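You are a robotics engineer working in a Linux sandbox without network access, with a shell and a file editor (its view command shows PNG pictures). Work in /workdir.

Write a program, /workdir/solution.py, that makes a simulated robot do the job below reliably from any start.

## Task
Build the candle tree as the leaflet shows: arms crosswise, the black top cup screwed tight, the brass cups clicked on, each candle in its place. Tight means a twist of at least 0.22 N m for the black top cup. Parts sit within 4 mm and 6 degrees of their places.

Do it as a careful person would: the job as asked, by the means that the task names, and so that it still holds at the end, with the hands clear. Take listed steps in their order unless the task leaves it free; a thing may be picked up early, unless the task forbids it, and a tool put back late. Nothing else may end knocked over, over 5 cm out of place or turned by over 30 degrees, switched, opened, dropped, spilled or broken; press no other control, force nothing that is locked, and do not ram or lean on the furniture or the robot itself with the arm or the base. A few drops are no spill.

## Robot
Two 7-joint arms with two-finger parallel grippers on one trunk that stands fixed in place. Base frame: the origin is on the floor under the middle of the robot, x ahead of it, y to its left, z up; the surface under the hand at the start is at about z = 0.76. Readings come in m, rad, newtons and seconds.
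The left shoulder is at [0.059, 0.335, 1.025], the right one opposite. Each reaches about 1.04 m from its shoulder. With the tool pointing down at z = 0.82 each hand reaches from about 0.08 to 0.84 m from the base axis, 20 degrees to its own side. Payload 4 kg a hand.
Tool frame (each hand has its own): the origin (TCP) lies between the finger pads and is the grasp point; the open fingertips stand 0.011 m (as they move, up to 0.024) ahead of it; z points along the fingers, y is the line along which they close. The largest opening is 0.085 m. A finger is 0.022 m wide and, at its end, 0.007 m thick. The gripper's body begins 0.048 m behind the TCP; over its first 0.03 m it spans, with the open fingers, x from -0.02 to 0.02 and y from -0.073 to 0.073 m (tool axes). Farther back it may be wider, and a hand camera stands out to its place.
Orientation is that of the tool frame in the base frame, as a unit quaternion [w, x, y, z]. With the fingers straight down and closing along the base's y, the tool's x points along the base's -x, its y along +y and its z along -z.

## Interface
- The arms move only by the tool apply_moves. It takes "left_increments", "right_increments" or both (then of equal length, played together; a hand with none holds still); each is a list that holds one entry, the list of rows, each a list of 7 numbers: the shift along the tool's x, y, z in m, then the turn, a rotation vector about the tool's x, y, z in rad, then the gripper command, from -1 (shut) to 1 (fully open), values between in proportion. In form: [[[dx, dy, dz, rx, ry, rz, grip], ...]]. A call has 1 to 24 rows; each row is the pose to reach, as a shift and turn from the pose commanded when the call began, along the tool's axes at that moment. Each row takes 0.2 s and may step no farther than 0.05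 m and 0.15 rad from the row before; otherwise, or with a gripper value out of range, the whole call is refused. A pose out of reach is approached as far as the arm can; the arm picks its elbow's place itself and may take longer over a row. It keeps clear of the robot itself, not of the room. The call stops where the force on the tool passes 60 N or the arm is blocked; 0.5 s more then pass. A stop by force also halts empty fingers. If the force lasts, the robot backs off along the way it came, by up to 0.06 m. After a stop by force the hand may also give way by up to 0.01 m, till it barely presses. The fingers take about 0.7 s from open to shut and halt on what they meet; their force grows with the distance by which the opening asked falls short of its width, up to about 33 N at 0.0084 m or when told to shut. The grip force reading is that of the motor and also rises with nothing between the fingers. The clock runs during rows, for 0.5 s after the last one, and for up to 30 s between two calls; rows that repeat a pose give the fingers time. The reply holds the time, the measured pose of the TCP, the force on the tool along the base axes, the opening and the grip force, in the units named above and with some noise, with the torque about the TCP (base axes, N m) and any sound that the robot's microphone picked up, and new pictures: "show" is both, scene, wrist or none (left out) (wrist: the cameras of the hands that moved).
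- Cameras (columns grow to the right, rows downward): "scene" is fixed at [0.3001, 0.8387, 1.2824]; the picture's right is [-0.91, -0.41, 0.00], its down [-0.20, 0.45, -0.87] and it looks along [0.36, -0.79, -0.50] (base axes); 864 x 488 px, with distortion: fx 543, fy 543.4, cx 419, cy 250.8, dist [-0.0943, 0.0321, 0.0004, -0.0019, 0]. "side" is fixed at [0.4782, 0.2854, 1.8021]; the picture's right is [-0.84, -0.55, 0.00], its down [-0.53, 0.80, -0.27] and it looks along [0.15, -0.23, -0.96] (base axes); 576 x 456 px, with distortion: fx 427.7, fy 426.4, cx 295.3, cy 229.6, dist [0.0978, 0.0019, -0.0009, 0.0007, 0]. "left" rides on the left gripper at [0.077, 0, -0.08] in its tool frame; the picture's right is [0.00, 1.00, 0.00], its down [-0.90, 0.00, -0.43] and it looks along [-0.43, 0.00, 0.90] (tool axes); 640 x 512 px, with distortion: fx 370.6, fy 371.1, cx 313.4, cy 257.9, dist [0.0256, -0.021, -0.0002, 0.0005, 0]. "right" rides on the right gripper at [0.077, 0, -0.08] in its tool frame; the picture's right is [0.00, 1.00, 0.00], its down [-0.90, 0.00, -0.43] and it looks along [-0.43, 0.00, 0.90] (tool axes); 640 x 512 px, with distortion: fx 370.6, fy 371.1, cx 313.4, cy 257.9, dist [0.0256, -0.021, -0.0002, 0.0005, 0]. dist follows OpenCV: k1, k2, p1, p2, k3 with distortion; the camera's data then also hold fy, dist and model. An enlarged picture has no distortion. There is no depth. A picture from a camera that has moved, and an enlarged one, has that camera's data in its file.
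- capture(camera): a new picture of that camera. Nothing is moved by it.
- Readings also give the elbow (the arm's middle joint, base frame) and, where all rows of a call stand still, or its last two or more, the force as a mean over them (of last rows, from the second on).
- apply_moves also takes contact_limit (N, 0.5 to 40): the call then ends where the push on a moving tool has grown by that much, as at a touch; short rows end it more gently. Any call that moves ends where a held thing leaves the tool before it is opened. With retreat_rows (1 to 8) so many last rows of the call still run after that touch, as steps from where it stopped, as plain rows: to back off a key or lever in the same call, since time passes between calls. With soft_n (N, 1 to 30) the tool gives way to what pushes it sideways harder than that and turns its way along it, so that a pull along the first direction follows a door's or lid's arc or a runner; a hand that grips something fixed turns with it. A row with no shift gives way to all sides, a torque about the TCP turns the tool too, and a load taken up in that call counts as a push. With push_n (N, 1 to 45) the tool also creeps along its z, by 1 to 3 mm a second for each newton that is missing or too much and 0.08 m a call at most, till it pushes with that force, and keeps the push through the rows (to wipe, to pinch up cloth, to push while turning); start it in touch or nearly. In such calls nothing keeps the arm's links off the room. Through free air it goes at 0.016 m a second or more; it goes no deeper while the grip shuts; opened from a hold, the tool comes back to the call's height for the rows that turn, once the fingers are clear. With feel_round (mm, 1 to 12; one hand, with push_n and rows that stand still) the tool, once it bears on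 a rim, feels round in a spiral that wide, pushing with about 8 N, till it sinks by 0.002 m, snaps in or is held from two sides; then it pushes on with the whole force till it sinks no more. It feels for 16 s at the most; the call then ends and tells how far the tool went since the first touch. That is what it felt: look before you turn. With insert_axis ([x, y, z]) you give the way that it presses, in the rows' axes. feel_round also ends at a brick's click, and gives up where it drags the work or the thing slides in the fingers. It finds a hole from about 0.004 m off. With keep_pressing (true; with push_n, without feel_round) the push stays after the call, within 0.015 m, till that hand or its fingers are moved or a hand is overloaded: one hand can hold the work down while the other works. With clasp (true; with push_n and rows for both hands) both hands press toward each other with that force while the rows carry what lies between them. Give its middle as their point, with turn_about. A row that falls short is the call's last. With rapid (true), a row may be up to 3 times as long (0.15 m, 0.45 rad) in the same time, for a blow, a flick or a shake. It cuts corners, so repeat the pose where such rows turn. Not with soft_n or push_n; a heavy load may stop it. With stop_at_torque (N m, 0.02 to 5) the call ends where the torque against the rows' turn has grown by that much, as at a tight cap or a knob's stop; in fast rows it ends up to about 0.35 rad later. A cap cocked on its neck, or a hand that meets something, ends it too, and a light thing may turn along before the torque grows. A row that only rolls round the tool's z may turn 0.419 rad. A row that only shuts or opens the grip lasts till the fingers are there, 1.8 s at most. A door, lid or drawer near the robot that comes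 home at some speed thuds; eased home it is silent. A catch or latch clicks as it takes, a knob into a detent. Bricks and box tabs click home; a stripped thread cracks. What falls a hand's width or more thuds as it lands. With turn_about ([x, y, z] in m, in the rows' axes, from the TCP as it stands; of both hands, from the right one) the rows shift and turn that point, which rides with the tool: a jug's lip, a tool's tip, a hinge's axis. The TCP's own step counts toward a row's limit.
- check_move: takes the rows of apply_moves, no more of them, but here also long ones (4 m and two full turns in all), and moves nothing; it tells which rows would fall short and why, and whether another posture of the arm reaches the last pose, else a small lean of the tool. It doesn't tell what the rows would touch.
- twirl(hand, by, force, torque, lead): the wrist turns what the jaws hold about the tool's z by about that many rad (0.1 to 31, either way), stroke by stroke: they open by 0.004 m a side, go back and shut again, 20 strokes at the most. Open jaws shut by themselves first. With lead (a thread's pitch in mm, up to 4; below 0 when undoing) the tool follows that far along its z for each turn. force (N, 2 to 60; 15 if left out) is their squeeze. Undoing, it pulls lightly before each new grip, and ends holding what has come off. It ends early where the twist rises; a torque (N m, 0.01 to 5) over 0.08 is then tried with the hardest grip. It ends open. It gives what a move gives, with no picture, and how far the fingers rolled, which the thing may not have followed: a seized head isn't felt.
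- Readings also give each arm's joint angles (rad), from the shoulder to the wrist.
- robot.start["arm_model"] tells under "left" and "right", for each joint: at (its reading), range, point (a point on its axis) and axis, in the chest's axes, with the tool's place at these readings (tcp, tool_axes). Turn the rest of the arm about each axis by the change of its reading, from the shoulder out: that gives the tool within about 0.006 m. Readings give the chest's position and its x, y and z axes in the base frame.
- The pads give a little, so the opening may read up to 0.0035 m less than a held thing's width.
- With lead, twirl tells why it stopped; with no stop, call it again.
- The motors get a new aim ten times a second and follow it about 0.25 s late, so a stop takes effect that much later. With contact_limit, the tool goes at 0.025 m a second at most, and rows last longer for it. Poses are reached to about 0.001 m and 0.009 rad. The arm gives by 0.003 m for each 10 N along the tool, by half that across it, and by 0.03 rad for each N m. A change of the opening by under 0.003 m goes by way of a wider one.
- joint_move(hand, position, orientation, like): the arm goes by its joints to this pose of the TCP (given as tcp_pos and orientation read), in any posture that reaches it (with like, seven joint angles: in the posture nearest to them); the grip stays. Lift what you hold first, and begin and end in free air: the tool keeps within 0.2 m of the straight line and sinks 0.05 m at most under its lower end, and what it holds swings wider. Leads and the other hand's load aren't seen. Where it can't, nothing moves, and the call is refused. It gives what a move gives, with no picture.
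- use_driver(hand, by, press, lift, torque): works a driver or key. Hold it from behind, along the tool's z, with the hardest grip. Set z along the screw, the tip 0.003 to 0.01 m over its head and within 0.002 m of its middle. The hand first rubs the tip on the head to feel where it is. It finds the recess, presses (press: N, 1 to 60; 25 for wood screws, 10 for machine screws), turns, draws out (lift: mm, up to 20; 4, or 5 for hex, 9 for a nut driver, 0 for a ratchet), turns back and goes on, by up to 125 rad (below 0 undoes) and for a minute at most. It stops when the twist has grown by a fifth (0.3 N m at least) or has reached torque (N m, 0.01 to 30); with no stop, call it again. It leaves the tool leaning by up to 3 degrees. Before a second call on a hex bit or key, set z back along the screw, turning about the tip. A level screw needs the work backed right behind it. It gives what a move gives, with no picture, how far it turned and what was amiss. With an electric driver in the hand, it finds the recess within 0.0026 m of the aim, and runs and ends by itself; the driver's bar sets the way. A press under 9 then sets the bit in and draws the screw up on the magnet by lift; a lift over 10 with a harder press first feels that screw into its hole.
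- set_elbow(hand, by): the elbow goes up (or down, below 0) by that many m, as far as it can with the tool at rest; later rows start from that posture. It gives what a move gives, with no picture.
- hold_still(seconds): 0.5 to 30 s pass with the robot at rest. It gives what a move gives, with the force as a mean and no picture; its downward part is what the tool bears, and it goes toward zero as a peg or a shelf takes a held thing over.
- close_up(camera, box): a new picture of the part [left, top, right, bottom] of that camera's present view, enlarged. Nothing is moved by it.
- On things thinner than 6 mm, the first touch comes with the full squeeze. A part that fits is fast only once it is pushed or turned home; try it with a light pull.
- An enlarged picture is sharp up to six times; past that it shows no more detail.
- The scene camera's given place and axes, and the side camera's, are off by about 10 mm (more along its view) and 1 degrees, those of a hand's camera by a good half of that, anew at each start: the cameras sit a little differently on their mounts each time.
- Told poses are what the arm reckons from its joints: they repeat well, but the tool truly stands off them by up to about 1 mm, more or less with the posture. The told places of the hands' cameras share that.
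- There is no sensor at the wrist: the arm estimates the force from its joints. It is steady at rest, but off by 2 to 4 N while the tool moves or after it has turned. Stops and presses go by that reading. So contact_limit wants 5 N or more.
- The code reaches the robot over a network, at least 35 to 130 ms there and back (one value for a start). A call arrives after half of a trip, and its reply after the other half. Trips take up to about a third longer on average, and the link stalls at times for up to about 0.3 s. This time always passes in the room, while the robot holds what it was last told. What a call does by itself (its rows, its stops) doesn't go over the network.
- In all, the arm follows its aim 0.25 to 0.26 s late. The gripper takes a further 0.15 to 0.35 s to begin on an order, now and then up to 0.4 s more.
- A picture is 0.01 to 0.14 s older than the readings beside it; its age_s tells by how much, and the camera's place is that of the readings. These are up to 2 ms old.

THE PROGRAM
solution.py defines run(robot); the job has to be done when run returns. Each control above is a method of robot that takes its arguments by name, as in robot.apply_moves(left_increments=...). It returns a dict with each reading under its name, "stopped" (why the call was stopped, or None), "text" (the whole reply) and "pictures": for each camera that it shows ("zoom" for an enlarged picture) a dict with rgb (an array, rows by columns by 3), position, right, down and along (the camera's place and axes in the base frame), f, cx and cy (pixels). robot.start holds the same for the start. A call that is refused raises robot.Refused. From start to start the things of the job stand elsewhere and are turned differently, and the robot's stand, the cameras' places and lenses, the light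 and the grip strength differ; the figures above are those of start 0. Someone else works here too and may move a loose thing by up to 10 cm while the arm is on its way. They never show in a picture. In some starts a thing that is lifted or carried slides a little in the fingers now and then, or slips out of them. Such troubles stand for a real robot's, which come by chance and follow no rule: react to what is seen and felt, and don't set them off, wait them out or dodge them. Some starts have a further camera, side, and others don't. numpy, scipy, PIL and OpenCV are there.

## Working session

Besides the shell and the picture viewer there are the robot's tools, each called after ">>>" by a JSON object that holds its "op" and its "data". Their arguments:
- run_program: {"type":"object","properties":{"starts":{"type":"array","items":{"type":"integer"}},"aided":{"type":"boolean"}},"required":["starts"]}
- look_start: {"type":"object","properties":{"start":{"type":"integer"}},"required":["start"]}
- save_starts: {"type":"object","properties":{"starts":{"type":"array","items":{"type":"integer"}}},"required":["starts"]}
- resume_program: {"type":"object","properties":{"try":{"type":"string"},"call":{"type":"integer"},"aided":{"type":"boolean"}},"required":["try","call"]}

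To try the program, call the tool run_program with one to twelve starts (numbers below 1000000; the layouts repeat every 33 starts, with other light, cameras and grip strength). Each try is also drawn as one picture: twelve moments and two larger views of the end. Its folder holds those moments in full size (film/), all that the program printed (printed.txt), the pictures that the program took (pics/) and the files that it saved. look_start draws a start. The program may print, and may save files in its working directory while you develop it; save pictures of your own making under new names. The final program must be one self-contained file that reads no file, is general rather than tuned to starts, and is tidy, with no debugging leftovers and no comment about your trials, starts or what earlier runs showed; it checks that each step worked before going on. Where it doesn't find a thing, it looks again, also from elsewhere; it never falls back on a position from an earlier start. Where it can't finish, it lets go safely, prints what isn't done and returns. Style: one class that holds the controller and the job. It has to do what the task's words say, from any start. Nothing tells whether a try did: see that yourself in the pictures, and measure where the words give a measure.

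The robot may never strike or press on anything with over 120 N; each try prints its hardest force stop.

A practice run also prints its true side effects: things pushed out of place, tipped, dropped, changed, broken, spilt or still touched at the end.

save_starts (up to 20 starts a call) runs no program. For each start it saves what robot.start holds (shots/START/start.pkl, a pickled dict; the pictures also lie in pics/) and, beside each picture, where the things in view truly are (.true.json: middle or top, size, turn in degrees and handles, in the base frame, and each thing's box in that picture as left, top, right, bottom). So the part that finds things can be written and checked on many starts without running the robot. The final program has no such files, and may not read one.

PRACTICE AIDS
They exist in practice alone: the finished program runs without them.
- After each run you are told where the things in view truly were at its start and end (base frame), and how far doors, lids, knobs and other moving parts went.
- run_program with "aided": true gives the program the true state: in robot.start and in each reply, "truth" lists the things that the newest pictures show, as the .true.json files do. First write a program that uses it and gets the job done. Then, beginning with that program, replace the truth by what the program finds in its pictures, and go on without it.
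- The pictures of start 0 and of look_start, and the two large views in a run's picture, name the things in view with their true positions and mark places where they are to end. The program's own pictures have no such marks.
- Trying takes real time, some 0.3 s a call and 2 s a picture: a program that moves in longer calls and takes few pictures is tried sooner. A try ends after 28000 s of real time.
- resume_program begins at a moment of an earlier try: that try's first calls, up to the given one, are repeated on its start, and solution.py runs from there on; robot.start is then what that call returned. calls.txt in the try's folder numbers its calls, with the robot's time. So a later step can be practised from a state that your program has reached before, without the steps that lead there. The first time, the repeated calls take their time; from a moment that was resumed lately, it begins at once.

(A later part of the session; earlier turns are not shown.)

View /workdir/v/a.png

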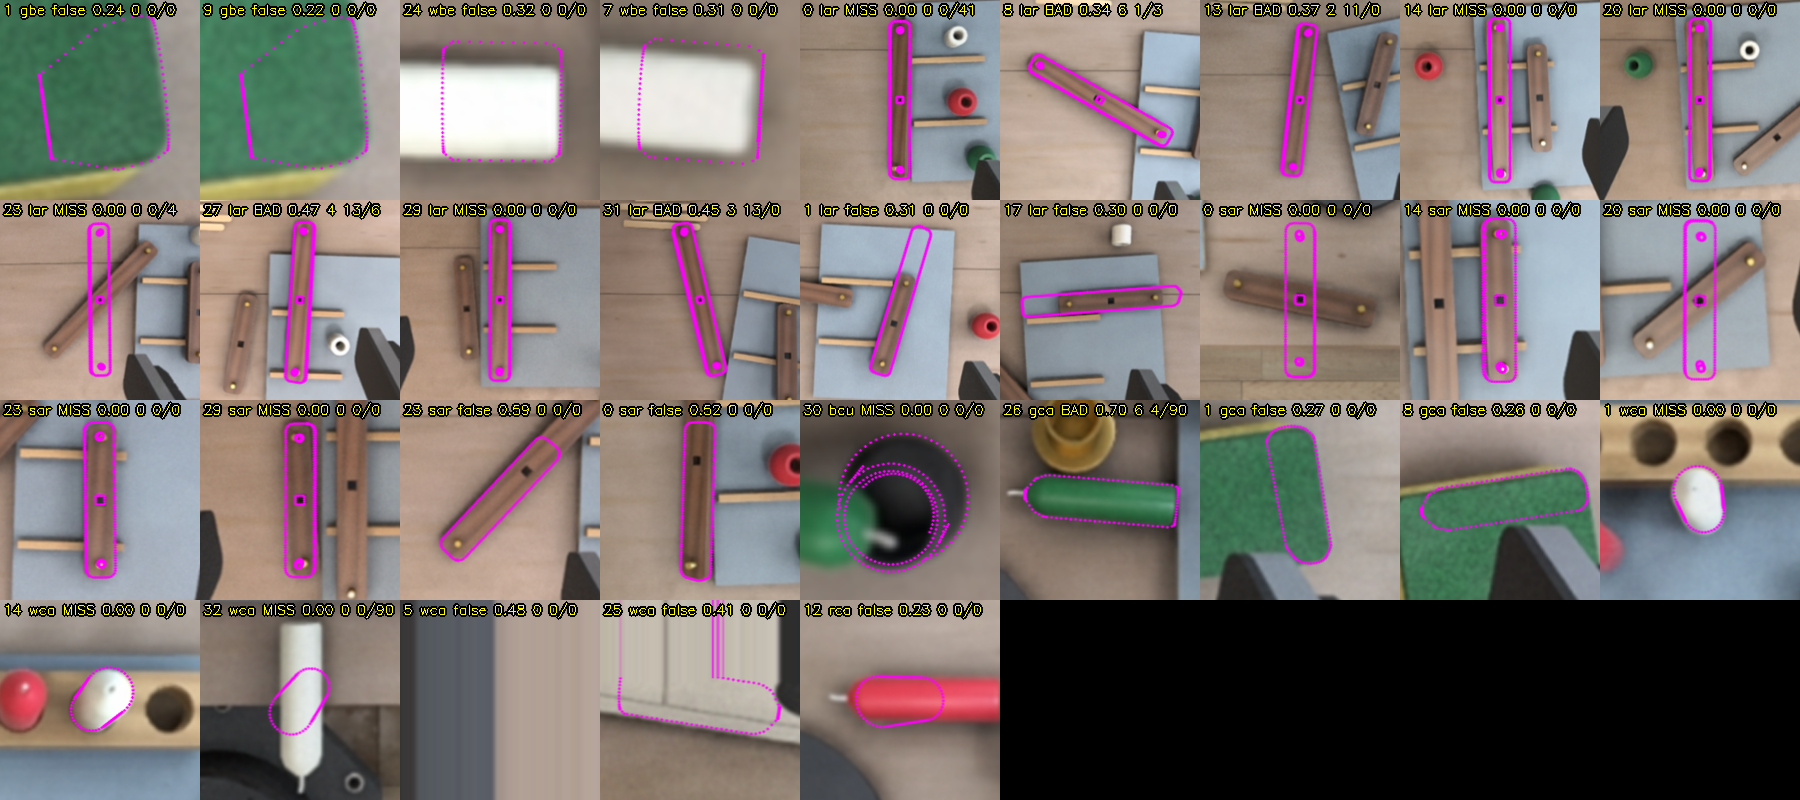

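```bash
cd /workdir && ls && ls src tools && cat src/a_geom.py && cat src/b_parts.py
```

```text
ba.pkl
cams.pkl
found.pkl
lib0.py
pics
runs
shots
solution.py
src
start0
survey_prog.py
sv
tools
v
src:
a_geom.py
b_parts.py
c_vision.py

tools:
ba.py
col.py
dev.py
dev0.py
f2.py
fing.py
kin.py
last.sh
leaf.py
mont.py
odd.py
prof.py
sub.py
summ.py
tfind.py
tmask.py
"""Builds the candle tree of the leaflet with two arms and their hand cameras."""
from types import SimpleNamespace as Record

import cv2
import numpy as np
from scipy.spatial.transform import Rotation

UP = np.array([0.0, 0.0, 1.0])
MM = 0.001
TABLE = 0.76


# ---------------------------------------------------------------------------------------------
# Poses (4 x 4 matrices)
# ---------------------------------------------------------------------------------------------

def norm(vectors):
    return np.linalg.norm(vectors, axis=-1)


def unit(vectors):
    return vectors / (norm(vectors)[..., None] + 1e-12)


def turn(vector):
    return Rotation.from_rotvec(np.array(vector, float)).as_matrix()


def turn_of(matrix):
    return Rotation.from_matrix(matrix[..., :3, :3]).as_rotvec()


def pose_of(position=(0, 0, 0), axes=np.eye(3)):
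    pose = np.eye(4)
    pose[:3, :3], pose[:3, 3] = axes, position
    return pose


def inverse(pose):
    return np.linalg.inv(pose)


def placed(pose, points):
    return np.asarray(points) @ pose[:3, :3].T + pose[:3, 3]


def shifted(pose, shift):
    return pose_of(shift) @ pose


def turned(pose, vector, about):
    axes = turn(vector)
    return pose_of(about - axes @ about, axes) @ pose


def spin(angle):
    return pose_of(axes=turn(UP * angle))


def heading(vector):
    return np.arctan2(vector[..., 1], vector[..., 0])


def wrapped(angle, period=2 * np.pi):
    return (angle + period / 2) % period - period / 2


def lean(pose):
    return np.arccos(np.clip(pose[2, 2], -1, 1))


def swing(start, end):
    """The shortest turn that takes one direction to another."""
    axis = np.cross(start, end)
    return unit(axis) * np.arctan2(norm(axis), start @ end)


# ---------------------------------------------------------------------------------------------
# Shapes
# ---------------------------------------------------------------------------------------------

def solid(profile, creases=(), core=(0, 0), at=(0, 0), facets=16, weight=1, hollow=False):
    """A profile of (radius, height) in mm, swept round a rectangle, as samples of its edges."""
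    profile = np.array(profile, float)
    angles = (np.arange(4)[:, None] + np.linspace(0, 1, facets + 1)).ravel() * np.pi / 2
    hubs = np.repeat([(1, 1), (-1, 1), (-1, -1), (1, -1)], facets + 1, 0) * core + at
    if not any(core):
        angles = np.arange(4 * facets) * np.pi / 2 / facets
        hubs = hubs[:len(angles)]
    spokes = np.stack([np.cos(angles), np.sin(angles), 0 * angles], 1)
    mesh = (np.pad(hubs, ((0, 0), (0, 1)))[:, None] + spokes[:, None] * profile[:, :1]
            + UP * profile[:, 1:])
    slopes = unit(np.diff(profile, axis=0))
    faces = unit(spokes + np.roll(spokes, -1, 0))[:, None] * slopes[:, 1:] - UP * slopes[:, :1]
    edges = []
    for k in range(len(mesh)):
        for j in range(len(slopes)):
            if j and slopes[j - 1, 0] * slopes[j, 1] > slopes[j - 1, 1] * slopes[j, 0]:
                edges.append((mesh[k - 1, j], mesh[k, j], *faces[k - 1, j - 1:j + 1], j in creases))
            if slopes[j, 1] > 0.1:
                edges.append((mesh[k, j], mesh[k, j + 1], faces[k - 1, j], faces[k, j], False))
    samples = []
    for start, end, one, other, crease in edges:
        length = norm(end - start)
        count = int(np.ceil(length / 2.5))
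        samples += [[*(start + (end - start) * (i + 0.5) / count) * MM, *(end - start) / length,
                     *one, *other, crease, weight * length / count] for i in range(count)]
    section = np.zeros((600, 300), np.uint8)
    if not hollow:
        cv2.fillPoly(section, [np.int32(np.round((profile + [0, 1]) * 4))], 1)
    return Record(edges=np.array(samples), core=np.array(core) * MM, at=np.array(at) * MM,
                  section=cv2.erode(section, np.ones((3, 3))) > 0)


def within(solids, points):
    """Which of the points, given in the shape's own frame, lie in its material."""
    found = np.zeros(points.shape[:-1], bool)
    level = np.clip(points[..., 2] * 4000 + 4.5, 0, 599).astype(int)
    for body in solids:
        radius = norm(np.maximum(np.abs(points[..., :2] - body.at) - body.core, 0))
        found |= body.section[level, np.minimum(radius * 4000 + 0.5, 299).astype(int)]
    return found


def shape(*solids, reversible=False, **facts):
    edges = np.vstack([body.edges for body in solids])
    height = edges[:, 2].max()
    return Record(solids=solids, edges=edges, height=height, middle=UP * height / 2,
                  reach=norm(edges[:, :3] - UP * height / 2).max(), reversible=reversible, **facts)


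def outline(form, pose, eye):
    """Visible edge points of a shape, their outward normals, lengths and which are silhouette."""
    eye = placed(inverse(pose), eye)
    edges = form.edges
    rays = unit(eye - edges[:, :3])
    front = (rays[:, None] * edges[:, 6:12].reshape(-1, 2, 3)).sum(2) > 0
    rim = front[:, 0] != front[:, 1]
    keep = np.flatnonzero(rim | front.all(1) & (edges[:, 12] > 0))
    steps = np.geomspace(0.8 * MM, 50 * MM, 20)[:, None]
    keep = keep[~within(form.solids, edges[keep, None, :3] + rays[keep, None] * steps).any(1)]
    edges = edges[keep]
    normals = unit(np.cross(edges[:, 3:6], rays[keep]))
    normals *= np.sign((normals * (edges[:, 6:9] + edges[:, 9:12])).sum(1) + 1e-9)[:, None]
    lengths = edges[:, 13] * norm(np.cross(edges[:, 3:6], rays[keep]))
    return placed(pose, edges[:, :3]), normals @ pose[:3, :3].T, lengths, rim[keep]
from a_geom import *  #-


def bead(outside, rings, **facts):
    top = outside[-1][1]
    bore = [(6.3, top / 2), (6.3, 2), (7.8, 0)]
    profile = bore + outside + [(radius, top - level) for radius, level in bore[::-1]]
    creases = [index for ring in rings for index in (ring, len(profile) - 1 - ring)]
    return shape(solid(profile, creases), sort="bead", **facts)


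def cup(outside, **facts):
    profile = [(0, 0), *outside, (14, 12), (14, 30), (12.1, 30), (10.6, 27), (10.6, 12), (0, 12)]
    return shape(solid(profile, (4, 6, 7)), sort="cup", width=28 * MM, **facts)


def candle(colour):
    profile = [(0, 0), (9, 0), (10.2, 2), (10.2, 66), (8.1, 71.5), (2.4, 76.3), (0, 76.3)]
    return shape(solid(profile, facets=10), sort="candle", colour=colour, radius=10.2 * MM,
                 width=20.4 * MM, name=colour + " candle")


def arm(span, name):
    bar = solid([(0, 0), (7.2, 0), (7.2, 10), (0, 10)], (2,), (span + 6.6, 6.6), facets=5)
    hole = solid([(1, 10), (0, 10), (0, 0)], (1,), (4.35, 4.35), facets=1, weight=2, hollow=True)
    studs = [solid([(0, 10), (3, 10), (3, 18), (0, 18)], (2,), at=(x, 0), facets=5, weight=3)
             for x in (-span, span)]
    return shape(bar, hole, *studs, sort="arm", colour="walnut", radius=14 * MM, width=28 * MM,
                 span=span * MM, name=name)


BASE = shape(solid([(0, 0), (70, 0), (70, 9.3), (68.6, 10.5), (12, 22), (0, 22)], facets=24),
             solid([(0, 24), (0, 124)], core=(4, 4), facets=1),
             solid([(3.6, 140.5), (3.05, 142), (0, 142)], (1,), facets=6),
             sort="base", colour="slate", radius=70 * MM, width=8 * MM, name="base")
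GREEN_BEAD = bead([(18.3, 0), (19.9, 3.2), (20, 13), (12, 30)], (1, 2, 3), colour="green",
                  radius=20 * MM, width=40 * MM, name="green bead")
RED_BEAD = bead([(11, 0), (17, 6), (19.5, 13), (19.5, 23), (17, 30), (11, 36)], (1, 2, 3),
                colour="red", radius=19.5 * MM, width=39 * MM, name="red bead", reversible=True)
WHITE_BEAD = bead([(11.5, 0), (13, 2), (13, 24), (11.5, 26)], (1, 2), colour="white",
                  radius=13 * MM, width=26 * MM, name="white bead", reversible=True)
LONG_ARM, SHORT_ARM = arm(98, "long arm"), arm(60, "short arm")
TOP_CUP = cup([(9, 0), (9, 9.5), (15.2, 9.5), (17.5, 12)], colour="black", radius=17.5 * MM,
              name="black top cup")
BRASS_CUP = cup([(8.5, 0), (8.5, 9.5), (18.5, 9.5), (21, 12)], colour="brass", radius=21 * MM,
                name="brass cup")
GREEN_CANDLE, WHITE_CANDLE, RED_CANDLE = candle("green"), candle("white"), candle("red")


def fingertip(opening):
    """How far the fingertips stand ahead of the TCP."""
    return np.interp(opening, (0, 0.03, 0.04, 0.055, 0.07, 0.085),
                     (0.0243, 0.0235, 0.0224, 0.02, 0.0163, 0.0111))


def finger_boxes(opening):
    """Pad, finger and knuckle of the finger on the tool's +y side, as pairs of corners."""
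    inner, tip = opening / 2, fingertip(opening)
    knuckle = 0.062 + 0.13 * opening
    return [((-0.011, inner, tip - 0.038), (0.011, inner + 0.007, tip)),
            ((-0.008, inner + 0.007, tip - 0.038), (0.008, inner + 0.013, tip - 0.005)),
            ((-0.014, inner + 0.002, tip - 0.06), (0.014, inner + 0.032, tip - 0.038)),
            ((-0.02, 0.0, -0.095), (0.02, knuckle, tip - 0.058))]


def corners(low, high):
    return np.stack(np.meshgrid(*zip(low, high)), -1).reshape(-1, 3)
```

```bash
cd /workdir && cat src/c_vision.py
```

```text
from b_parts import *  #-


# ---------------------------------------------------------------------------------------------
# Pictures
# ---------------------------------------------------------------------------------------------

MOUNT = pose_of((0.0769, 0, -0.079), turn((0, -0.4448, 0)) @ turn(UP * np.pi / 2))
CELL = 2 * MM
MAP_CORNER = np.array([0.2, -0.8])
MAP_SIZE = (440, 840)


def view_of(picture):
    """A picture without distortion, at several scales, with its lens."""
    lens = np.array([[picture["f"], 0, picture["cx"] - 0.5],
                     [0, picture.get("fy", picture["f"]), picture["cy"] - 0.5], [0, 0, 1]])
    image = np.asarray(picture["rgb"], np.float32)
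    if picture.get("dist") is not None:
        maps = cv2.initUndistortRectifyMap(lens, np.array(picture["dist"], float), None, lens,
                                           image.shape[1::-1], cv2.CV_32F)
        image = cv2.remap(image, *maps, cv2.INTER_CUBIC, borderMode=cv2.BORDER_REPLICATE)
    levels = [cv2.GaussianBlur(np.clip(image, 0, 255), (0, 0), 0.6)]
    for _ in range(4):
        levels.append(cv2.pyrDown(levels[-1]))
    return Record(levels=levels, lens=lens, size=np.array(image.shape[1::-1]), pose=MOUNT,
                  clear=np.ones(image.shape[:2], np.uint8), tone=np.zeros(3))


def project(view, points):
    pixels = (points - view.pose[:3, 3]) @ view.pose[:3, :3] @ view.lens.T
    return pixels[..., :2] / np.maximum(pixels[..., 2:], 0.005)


def sampled(image, pixels, **how):
    return cv2.remap(image, pixels.astype(np.float32), None, cv2.INTER_LINEAR, **how)


def paint(mask, view, points, value):
    hull = cv2.convexHull(np.int32(np.round(project(view, points))))
    cv2.fillConvexPoly(mask, hull, value)
    cv2.polylines(mask, [hull], True, value, 3)


def tones(colours):
    """Redness, yellowness and lightness on a logarithmic scale."""
    return np.log(colours + 8) @ np.float32([[1, 0, 1 / 3], [-1, 1, 1 / 3], [0, -1, 1 / 3]])


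def situate(view, mount, tool, opening, table_tone):
    """Gives a view its place in the room, its fingers' mask and the table's tone in it."""
    view.pose = mount
    for box in finger_boxes(opening):
        for side in (1, -1):
            paint(view.clear, view, corners(*box) * (1, side, 1), 0)
    view.pose, view.tool = tool @ mount, tool
    seen = tones(view.levels[3]).reshape(-1, 3)
    table = seen[(np.abs(seen - table_tone) < (0.05, 0.05, 0.6)).all(1)]
    view.tone = np.median(table, 0) if len(table) > 0.15 * len(seen) else table_tone
    return view


def tinted(colour, view, colours):
    """Which pixels show a material, judged against the tone of the table."""
    red, yellow, light = np.moveaxis(tones(colours) - view.tone, -1, 0)
    grey = (np.abs(red + 0.12) < 0.11) & (np.abs(yellow - red) < 0.1)
    return {"red": lambda: (red > 0.35) & (yellow < 0.05),
            "green": lambda: (red < -0.3) & (yellow > 0),
            "brass": lambda: (yellow - red > 0.17) & (red > -0.14) & (yellow > 0.1),
            "white": lambda: (red > -0.175) & (red < -0.05) & (np.abs(yellow + 0.03) < 0.105)
            & (light > -0.2) & (yellow - red + 0.15 * light > 0.035),
            "black": lambda: grey & (light < -0.55),
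            "slate": lambda: grey & (red < -0.06) & (red > -0.2) & (light < 0),
            "walnut": lambda: (red > 0.03) & (red < 0.3) & (np.abs(yellow - red + 0.11) < 0.065),
            "mat": lambda: (red < -0.14) & (red > -0.33) & (yellow < -0.11) & (light > -0.7),
            "table": lambda: (np.abs(red) < 0.075) & (np.abs(yellow - 0.85 * red) < 0.04)
            & (light > -0.9)}[colour]()


def edges_near(view, points, normals, reach):
    """Offsets and strengths of the picture's edges along each normal, and the colours there."""
    pixel = abs(np.median((points - view.pose[:3, 3]) @ view.pose[:3, 2])) / view.lens[0, 0]
    reach = max(reach, 2 * pixel)
    level = int(np.clip(np.log2(reach / pixel / 5), 0, len(view.levels) - 1))
    step = 0.7 * pixel * 2 ** level
    count = int(np.ceil(reach / step)) + 3
    along = np.arange(-count, count + 1) * step
    pixels = project(view, points[:, None] + normals[:, None] * along[:, None])
    seen = sampled(view.clear, pixels[:, count - 2:count + 3]).all(1)
    colours = sampled(view.levels[level], pixels / 2 ** level, borderMode=cv2.BORDER_REPLICATE)
    change = norm(colours[:, 3:-1] - colours[:, 1:-3])
    before, here, after = change[:, :-2], change[:, 1:-1], change[:, 2:]
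    peak = (here > before) & (here >= after) & seen[:, None]
    fraction = np.clip((after - before) / (4 * here - 2 * before - 2 * after + 1e-6), -0.5, 0.5)
    return Record(offset=along[3:-3] + step * fraction, seen=seen, pixel=pixel, reach=reach,
                  strength=peak * here / (norm(colours[:, 3:-3]) + 60),
                  inner=colours[:, :-6], outer=colours[:, 6:])


def best_edges(found, expected=0.0):
    """For each point the distance to its likeliest edge, and how far that can be trusted."""
    miss = found.offset - np.reshape(expected, (-1, 1))
    merit = np.minimum(found.strength, 0.25) ** 0.7 * np.exp(-2 * (miss / found.reach) ** 2)
    choice = np.arange(len(miss)), merit.argmax(1)
    trust = np.clip(found.strength[choice] / 0.07 - 0.25, 0, 1)
    return miss[choice], trust / (1 + (2.5 * miss[choice] / found.reach) ** 2) ** 2


def find_mount(views):
    """Where a camera sits on its hand, from the edges of the open fingers' pads."""
    lines = [((11, 44.14, -25), (11, 44.14, 6), 16), ((11, 49.23, -25), (11, 49.23, 6), 16),
             ((11, 45, -26.18), (11, 48.3, -26.18), 4), ((-7, 42.6, 11.14), (7, 42.6, 11.14), 10),
             ((-10.81, 42.6, -22), (-10.81, 42.6, 6), 12)]
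    samples = np.array([np.multiply([point * MM, unit(np.subtract(end, start))], (1, side, 1))
                        for side in (1, -1) for start, end, count in lines
                        for point in np.linspace(start, end, count)])
    points, tangents = samples[:, 0], samples[:, 1]
    view = Record(**vars(views[0]))
    view.levels = [np.mean(same, 0) for same in zip(*(each.levels for each in views))]
    normals = unit(np.cross(tangents, points - MOUNT[:3, 3]))
    shifts = np.mgrid[-12:13, -12:13, -20:21].reshape(3, -1).T * MM
    light = np.log(view.levels[1].mean(2) + 20)
    one, other = (sampled(light, project(view, points + side * normals - shifts[:, None]) / 2,
                          borderMode=cv2.BORDER_REPLICATE) for side in (-MM, MM))
    view.pose = shifted(MOUNT, shifts[np.minimum(np.abs(one - other), 0.35).sum(1).argmax()])
    for reach in (2, 1.5, 1, 1, 0.7, 0.7):
        eye = view.pose[:3, 3]
        normals = unit(np.cross(tangents, points - eye))
        miss, trust = best_edges(edges_near(view, points, normals, reach * MM))
        slope = -np.hstack([normals, np.cross(points - eye, normals)])
        step = np.linalg.solve(slope.T * trust @ slope + 2e-4 * np.eye(6), slope.T @ (trust * miss))
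        view.pose = shifted(turned(view.pose, step[3:], eye), step[:3])
    return view.pose, trust.mean()


def fit(form, pose, views, reaches, spread, prior=None):
    """Moves a shape till its edges lie on those of the views.

    The search narrows through reaches (mm). Spread tells how far the pose may be from the prior:
    three shifts in mm and three turns in rad. Blur may swell the outline, and of several views each
    may be a little off by itself. Quality is the share of the silhouette that was found; evidence
    also counts the creases, and ranks different attitudes at one place.
    """
    prior = pose if prior is None else prior
    far = np.array([norm(view.pose[:3, 3] - pose[:3, 3]) for view in views])
    slack = far * (1.5e-3 if len(views) > 1 else 1e-6)
    swell = 0.3 * np.mean(far / [view.lens[0, 0] for view in views])
    stiffness = np.r_[np.array(spread) * (MM, MM, MM, 1, 1, 1), swell, np.repeat(slack, 2)] ** -2.0
    step = np.zeros(len(stiffness))
    for reach in reaches:
        middle = placed(pose, form.middle)
        matches = []
        for index, view in enumerate(views):
            points, normals, lengths, rim = outline(form, pose, view.pose[:3, 3])
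            found = edges_near(view, points, normals, reach * MM + 1.5 * slack[index])
            found.reach = max(reach * MM, 2 * found.pixel)
            if form is not BASE:
                inside = tinted(form.colour, view, found.inner[rim])
                found.strength[rim] *= np.where(inside, 1, 0.5)
            slope = np.zeros((len(points), len(step)))
            slope[:, :7] = np.c_[normals, np.cross(points - middle, normals), rim]
            slope[:, 7 + 2 * index:9 + 2 * index] = normals @ view.pose[:3, :2]
            matches.append((found, slope, lengths * found.seen, rim))
        strayed, step[:6] = np.zeros(len(step)), 0
        strayed[:6] = *(middle - placed(prior, form.middle)), *turn_of(pose @ inverse(prior))
        for _ in range(3):
            normal, pull, tally = np.diag(stiffness), -stiffness * (strayed + step), []
            for found, slope, lengths, rim in matches:
                miss, trust = best_edges(found, slope @ step)
                weight = 0.5 * trust * lengths / ((0.25 * found.reach) ** 2 + (0.15 * MM) ** 2)
                normal, pull = normal + slope.T * weight @ slope, pull + slope.T @ (weight * miss)
                tally.append((trust[rim] @ lengths[rim] / max(lengths[rim].sum(), 40),
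                              (trust - np.where(rim, 0.5, 0.2)) @ lengths))
            step += np.linalg.solve(normal, pull)
        pose = shifted(turned(pose, step[3:6], middle), step[:3])
    quality, evidence = np.mean(sorted(tally)[-3:], 0)
    return Record(form=form, pose=pose, quality=quality, evidence=evidence)


# ---------------------------------------------------------------------------------------------
# Finding the parts on the table
# ---------------------------------------------------------------------------------------------

def from_above(view, mask, height):
    """A picture's mask, laid on the map's cells at a height over the table."""
    plane = np.array([[0, CELL, MAP_CORNER[0]], [CELL, 0, MAP_CORNER[1]], [0, 0, TABLE + height]])
    plane[:, 2] -= view.pose[:3, 3]
    return cv2.warpPerspective(mask.astype(np.uint8), view.lens @ view.pose[:3, :3].T @ plane,
                               MAP_SIZE[::-1], flags=cv2.INTER_NEAREST | cv2.WARP_INVERSE_MAP)


def patches(views, height, radius, half_length=0.0):
    """Places and headings where the views' masks agree on a round or oblong patch, best first."""
    votes = sum(from_above(view, view.mask & view.clear, height) for view in views)
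    voters = sum(from_above(view, view.clear, height) for view in views)
    share = cv2.pyrDown(np.float32(votes / np.maximum(voters, 1.5)))
    size = int((half_length + radius + 0.02) / CELL / 2)
    x, y = np.mgrid[-size:size + 1, -size:size + 1] * 2 * CELL
    angles = np.linspace(0, np.pi, 1 + int(half_length * 450), endpoint=False)
    scores = []
    for angle in angles:
        along, across = x * np.cos(angle) + y * np.sin(angle), y * np.cos(angle) - x * np.sin(angle)
        beyond = np.hypot(np.maximum(np.abs(along) - half_length, 0), across) - radius
        body, ring = beyond < 0, (beyond > 0.003) & (beyond < 0.015)
        scores.append(cv2.filter2D(share, -1, body / body.sum() - ring / ring.sum()))
    best, angle = np.max(scores, 0), angles[np.argmax(scores, 0)]
    cells = np.argwhere((best > 0.2) & (best >= cv2.dilate(best, np.ones((7, 7)))))
    cells = cells[np.argsort(-best[tuple(cells.T)])]
    return [(np.r_[MAP_CORNER + cell * 2 * CELL, TABLE + height], angle[tuple(cell)])
            for cell in cells]


def guesses(form, views, count):
    """Groups of poses in which a part may be: one group a place, the usual attitude first."""
    def at(places, attitudes):
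        turns = [[turn(UP * (angle + yaw)) @ turn(tip) for yaw, tip in attitudes]
                 for _, angle in places]
        return [[pose_of(middle - axes @ form.middle, axes) for axes in group]
                for (middle, _), group in zip(places[:count], turns)]

    if form is BASE:
        places = patches(views, 0.01, form.radius)
        return [[pose_of(middle - 0.01 * UP)] for middle, _ in places[:6]]
    if form.sort == "arm":
        return at(patches(views, 0.018, form.radius, form.span),
                  [(0, (roll, 0, 0)) for roll in (0, 0.5, -0.5, 1.57, -1.57, 2.6, -2.6)])
    if form.sort == "candle":
        return (at(patches(views, 0.045, form.radius), [(0, (0, 0, 0))])
                + at(patches(views, 0.016, form.radius, 0.027),
                     [(0, (0, tip, 0)) for tip in (1.57, -1.57, 1.1, -1.1, 2, -2)]))
    tips = (1.57,) if form.reversible else (0.4 if form.sort == "bead" else 0.85, 1.85)
    return at(patches(views, form.height / 2 + 0.004, form.radius),
              [(0, (0, 0, 0)), (0, (0, np.pi, 0))]
              + [(yaw, (0, tip, 0)) for tip in tips for yaw in np.arange(9) * 0.7])


def spine(part):
    """Points along the longest line through a part."""
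    form = part.form
    half = ((form.span, 0, 0) if form.sort == "arm"
            else UP * max(form.height / 2 - form.radius, 0))
    return placed(part.pose, form.middle + np.linspace(-1, 1, 15)[:, None] * half)


def gap(one, other):
    return norm(spine(one)[:, None] - spine(other)).min() - one.form.radius - other.form.radius


def underside(part):
    return placed(part.pose, part.form.edges[:, :3])[:, 2].min()


def best_views(views, part, count=4):
    """The nearest views that show nearly all of a part."""
    points = placed(part.pose, part.form.edges[None, ::25, :3])
    showing = [view for view in views if sampled(view.clear, project(view, points)).mean() > 0.85]
    return sorted(showing, key=lambda view: norm(view.pose[:3, 3] - part.pose[:3, 3]))[:count]


def cover(part, view):
    """How much more of a part's colour shows within its outline than right around it."""
    body = np.zeros_like(view.clear)
    paint(body, view, placed(part.pose, part.form.solids[0].edges[:, :3]), 1)
    ring = cv2.dilate(body, np.ones((9, 9))) > body
    return view.mask[cv2.erode(body, np.ones((5, 5))) > 0].mean() - view.mask[ring].mean()


def studs_show(part, views):
    tops = placed(part.pose, [(side * part.form.span, 0, part.form.height) for side in (1, -1)])
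    window = np.mgrid[-9:10, -9:10].reshape(2, -1).T
    brass = [tinted("brass", view, sampled(view.levels[0], project(view, tops)[:, None] + window))
             for view in views]
    return (np.sum(brass, 2).mean(0) > 8).all()


def find(form, views, count, known):
    """The parts of one form that lie about apart from the known ones, likeliest first."""
    for view in views:
        view.mask = np.uint8(tinted(form.colour, view, view.levels[0]))
        for part in known:
            for body in part.form.solids:
                paint(view.mask, view, placed(part.pose, body.edges[:, :3]), 0)
    spread = (8, 8, 0.5, 0.003, 0.003, 0.001) if form is BASE else (8, 8, 4, 0.3, 0.3, 0.3)
    found = []
    for usual, *others in guesses(form, views, count + 4):
        near = best_views(views, Record(form=form, pose=usual))
        if len(near) < 2:
            continue
        tries = [fit(form, usual, near, (8, 5, 4, 3, 2, 2), spread)]
        tries[0].evidence += 10 * (lean(usual) < 1)
        if form.sort == "arm" and studs_show(tries[0], near):
            others = [pose for pose in others if lean(pose) < 1]
        if tries[0].quality < 0.8 or lean(usual) > 1:
            rough = [fit(form, pose, near, (8, 5, 3), spread) for pose in others]
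            tries += [fit(form, each.pose, near, (4, 3, 2, 2), spread)
                      for each in sorted(rough, key=lambda each: -each.evidence)[:3]]
        tries = [each for each in tries if -8 * MM < underside(each) - TABLE < 32 * MM]
        for part in sorted(tries, key=lambda each: -each.evidence)[:1]:
            part.rank = part.quality * np.median([cover(part, view) for view in near])
            found.append(part)
    kept = []
    for part in sorted(found, key=lambda each: -each.rank):
        if all(gap(part, other) > -16 * MM for other in kept + known):
            kept.append(part)
    return kept
```

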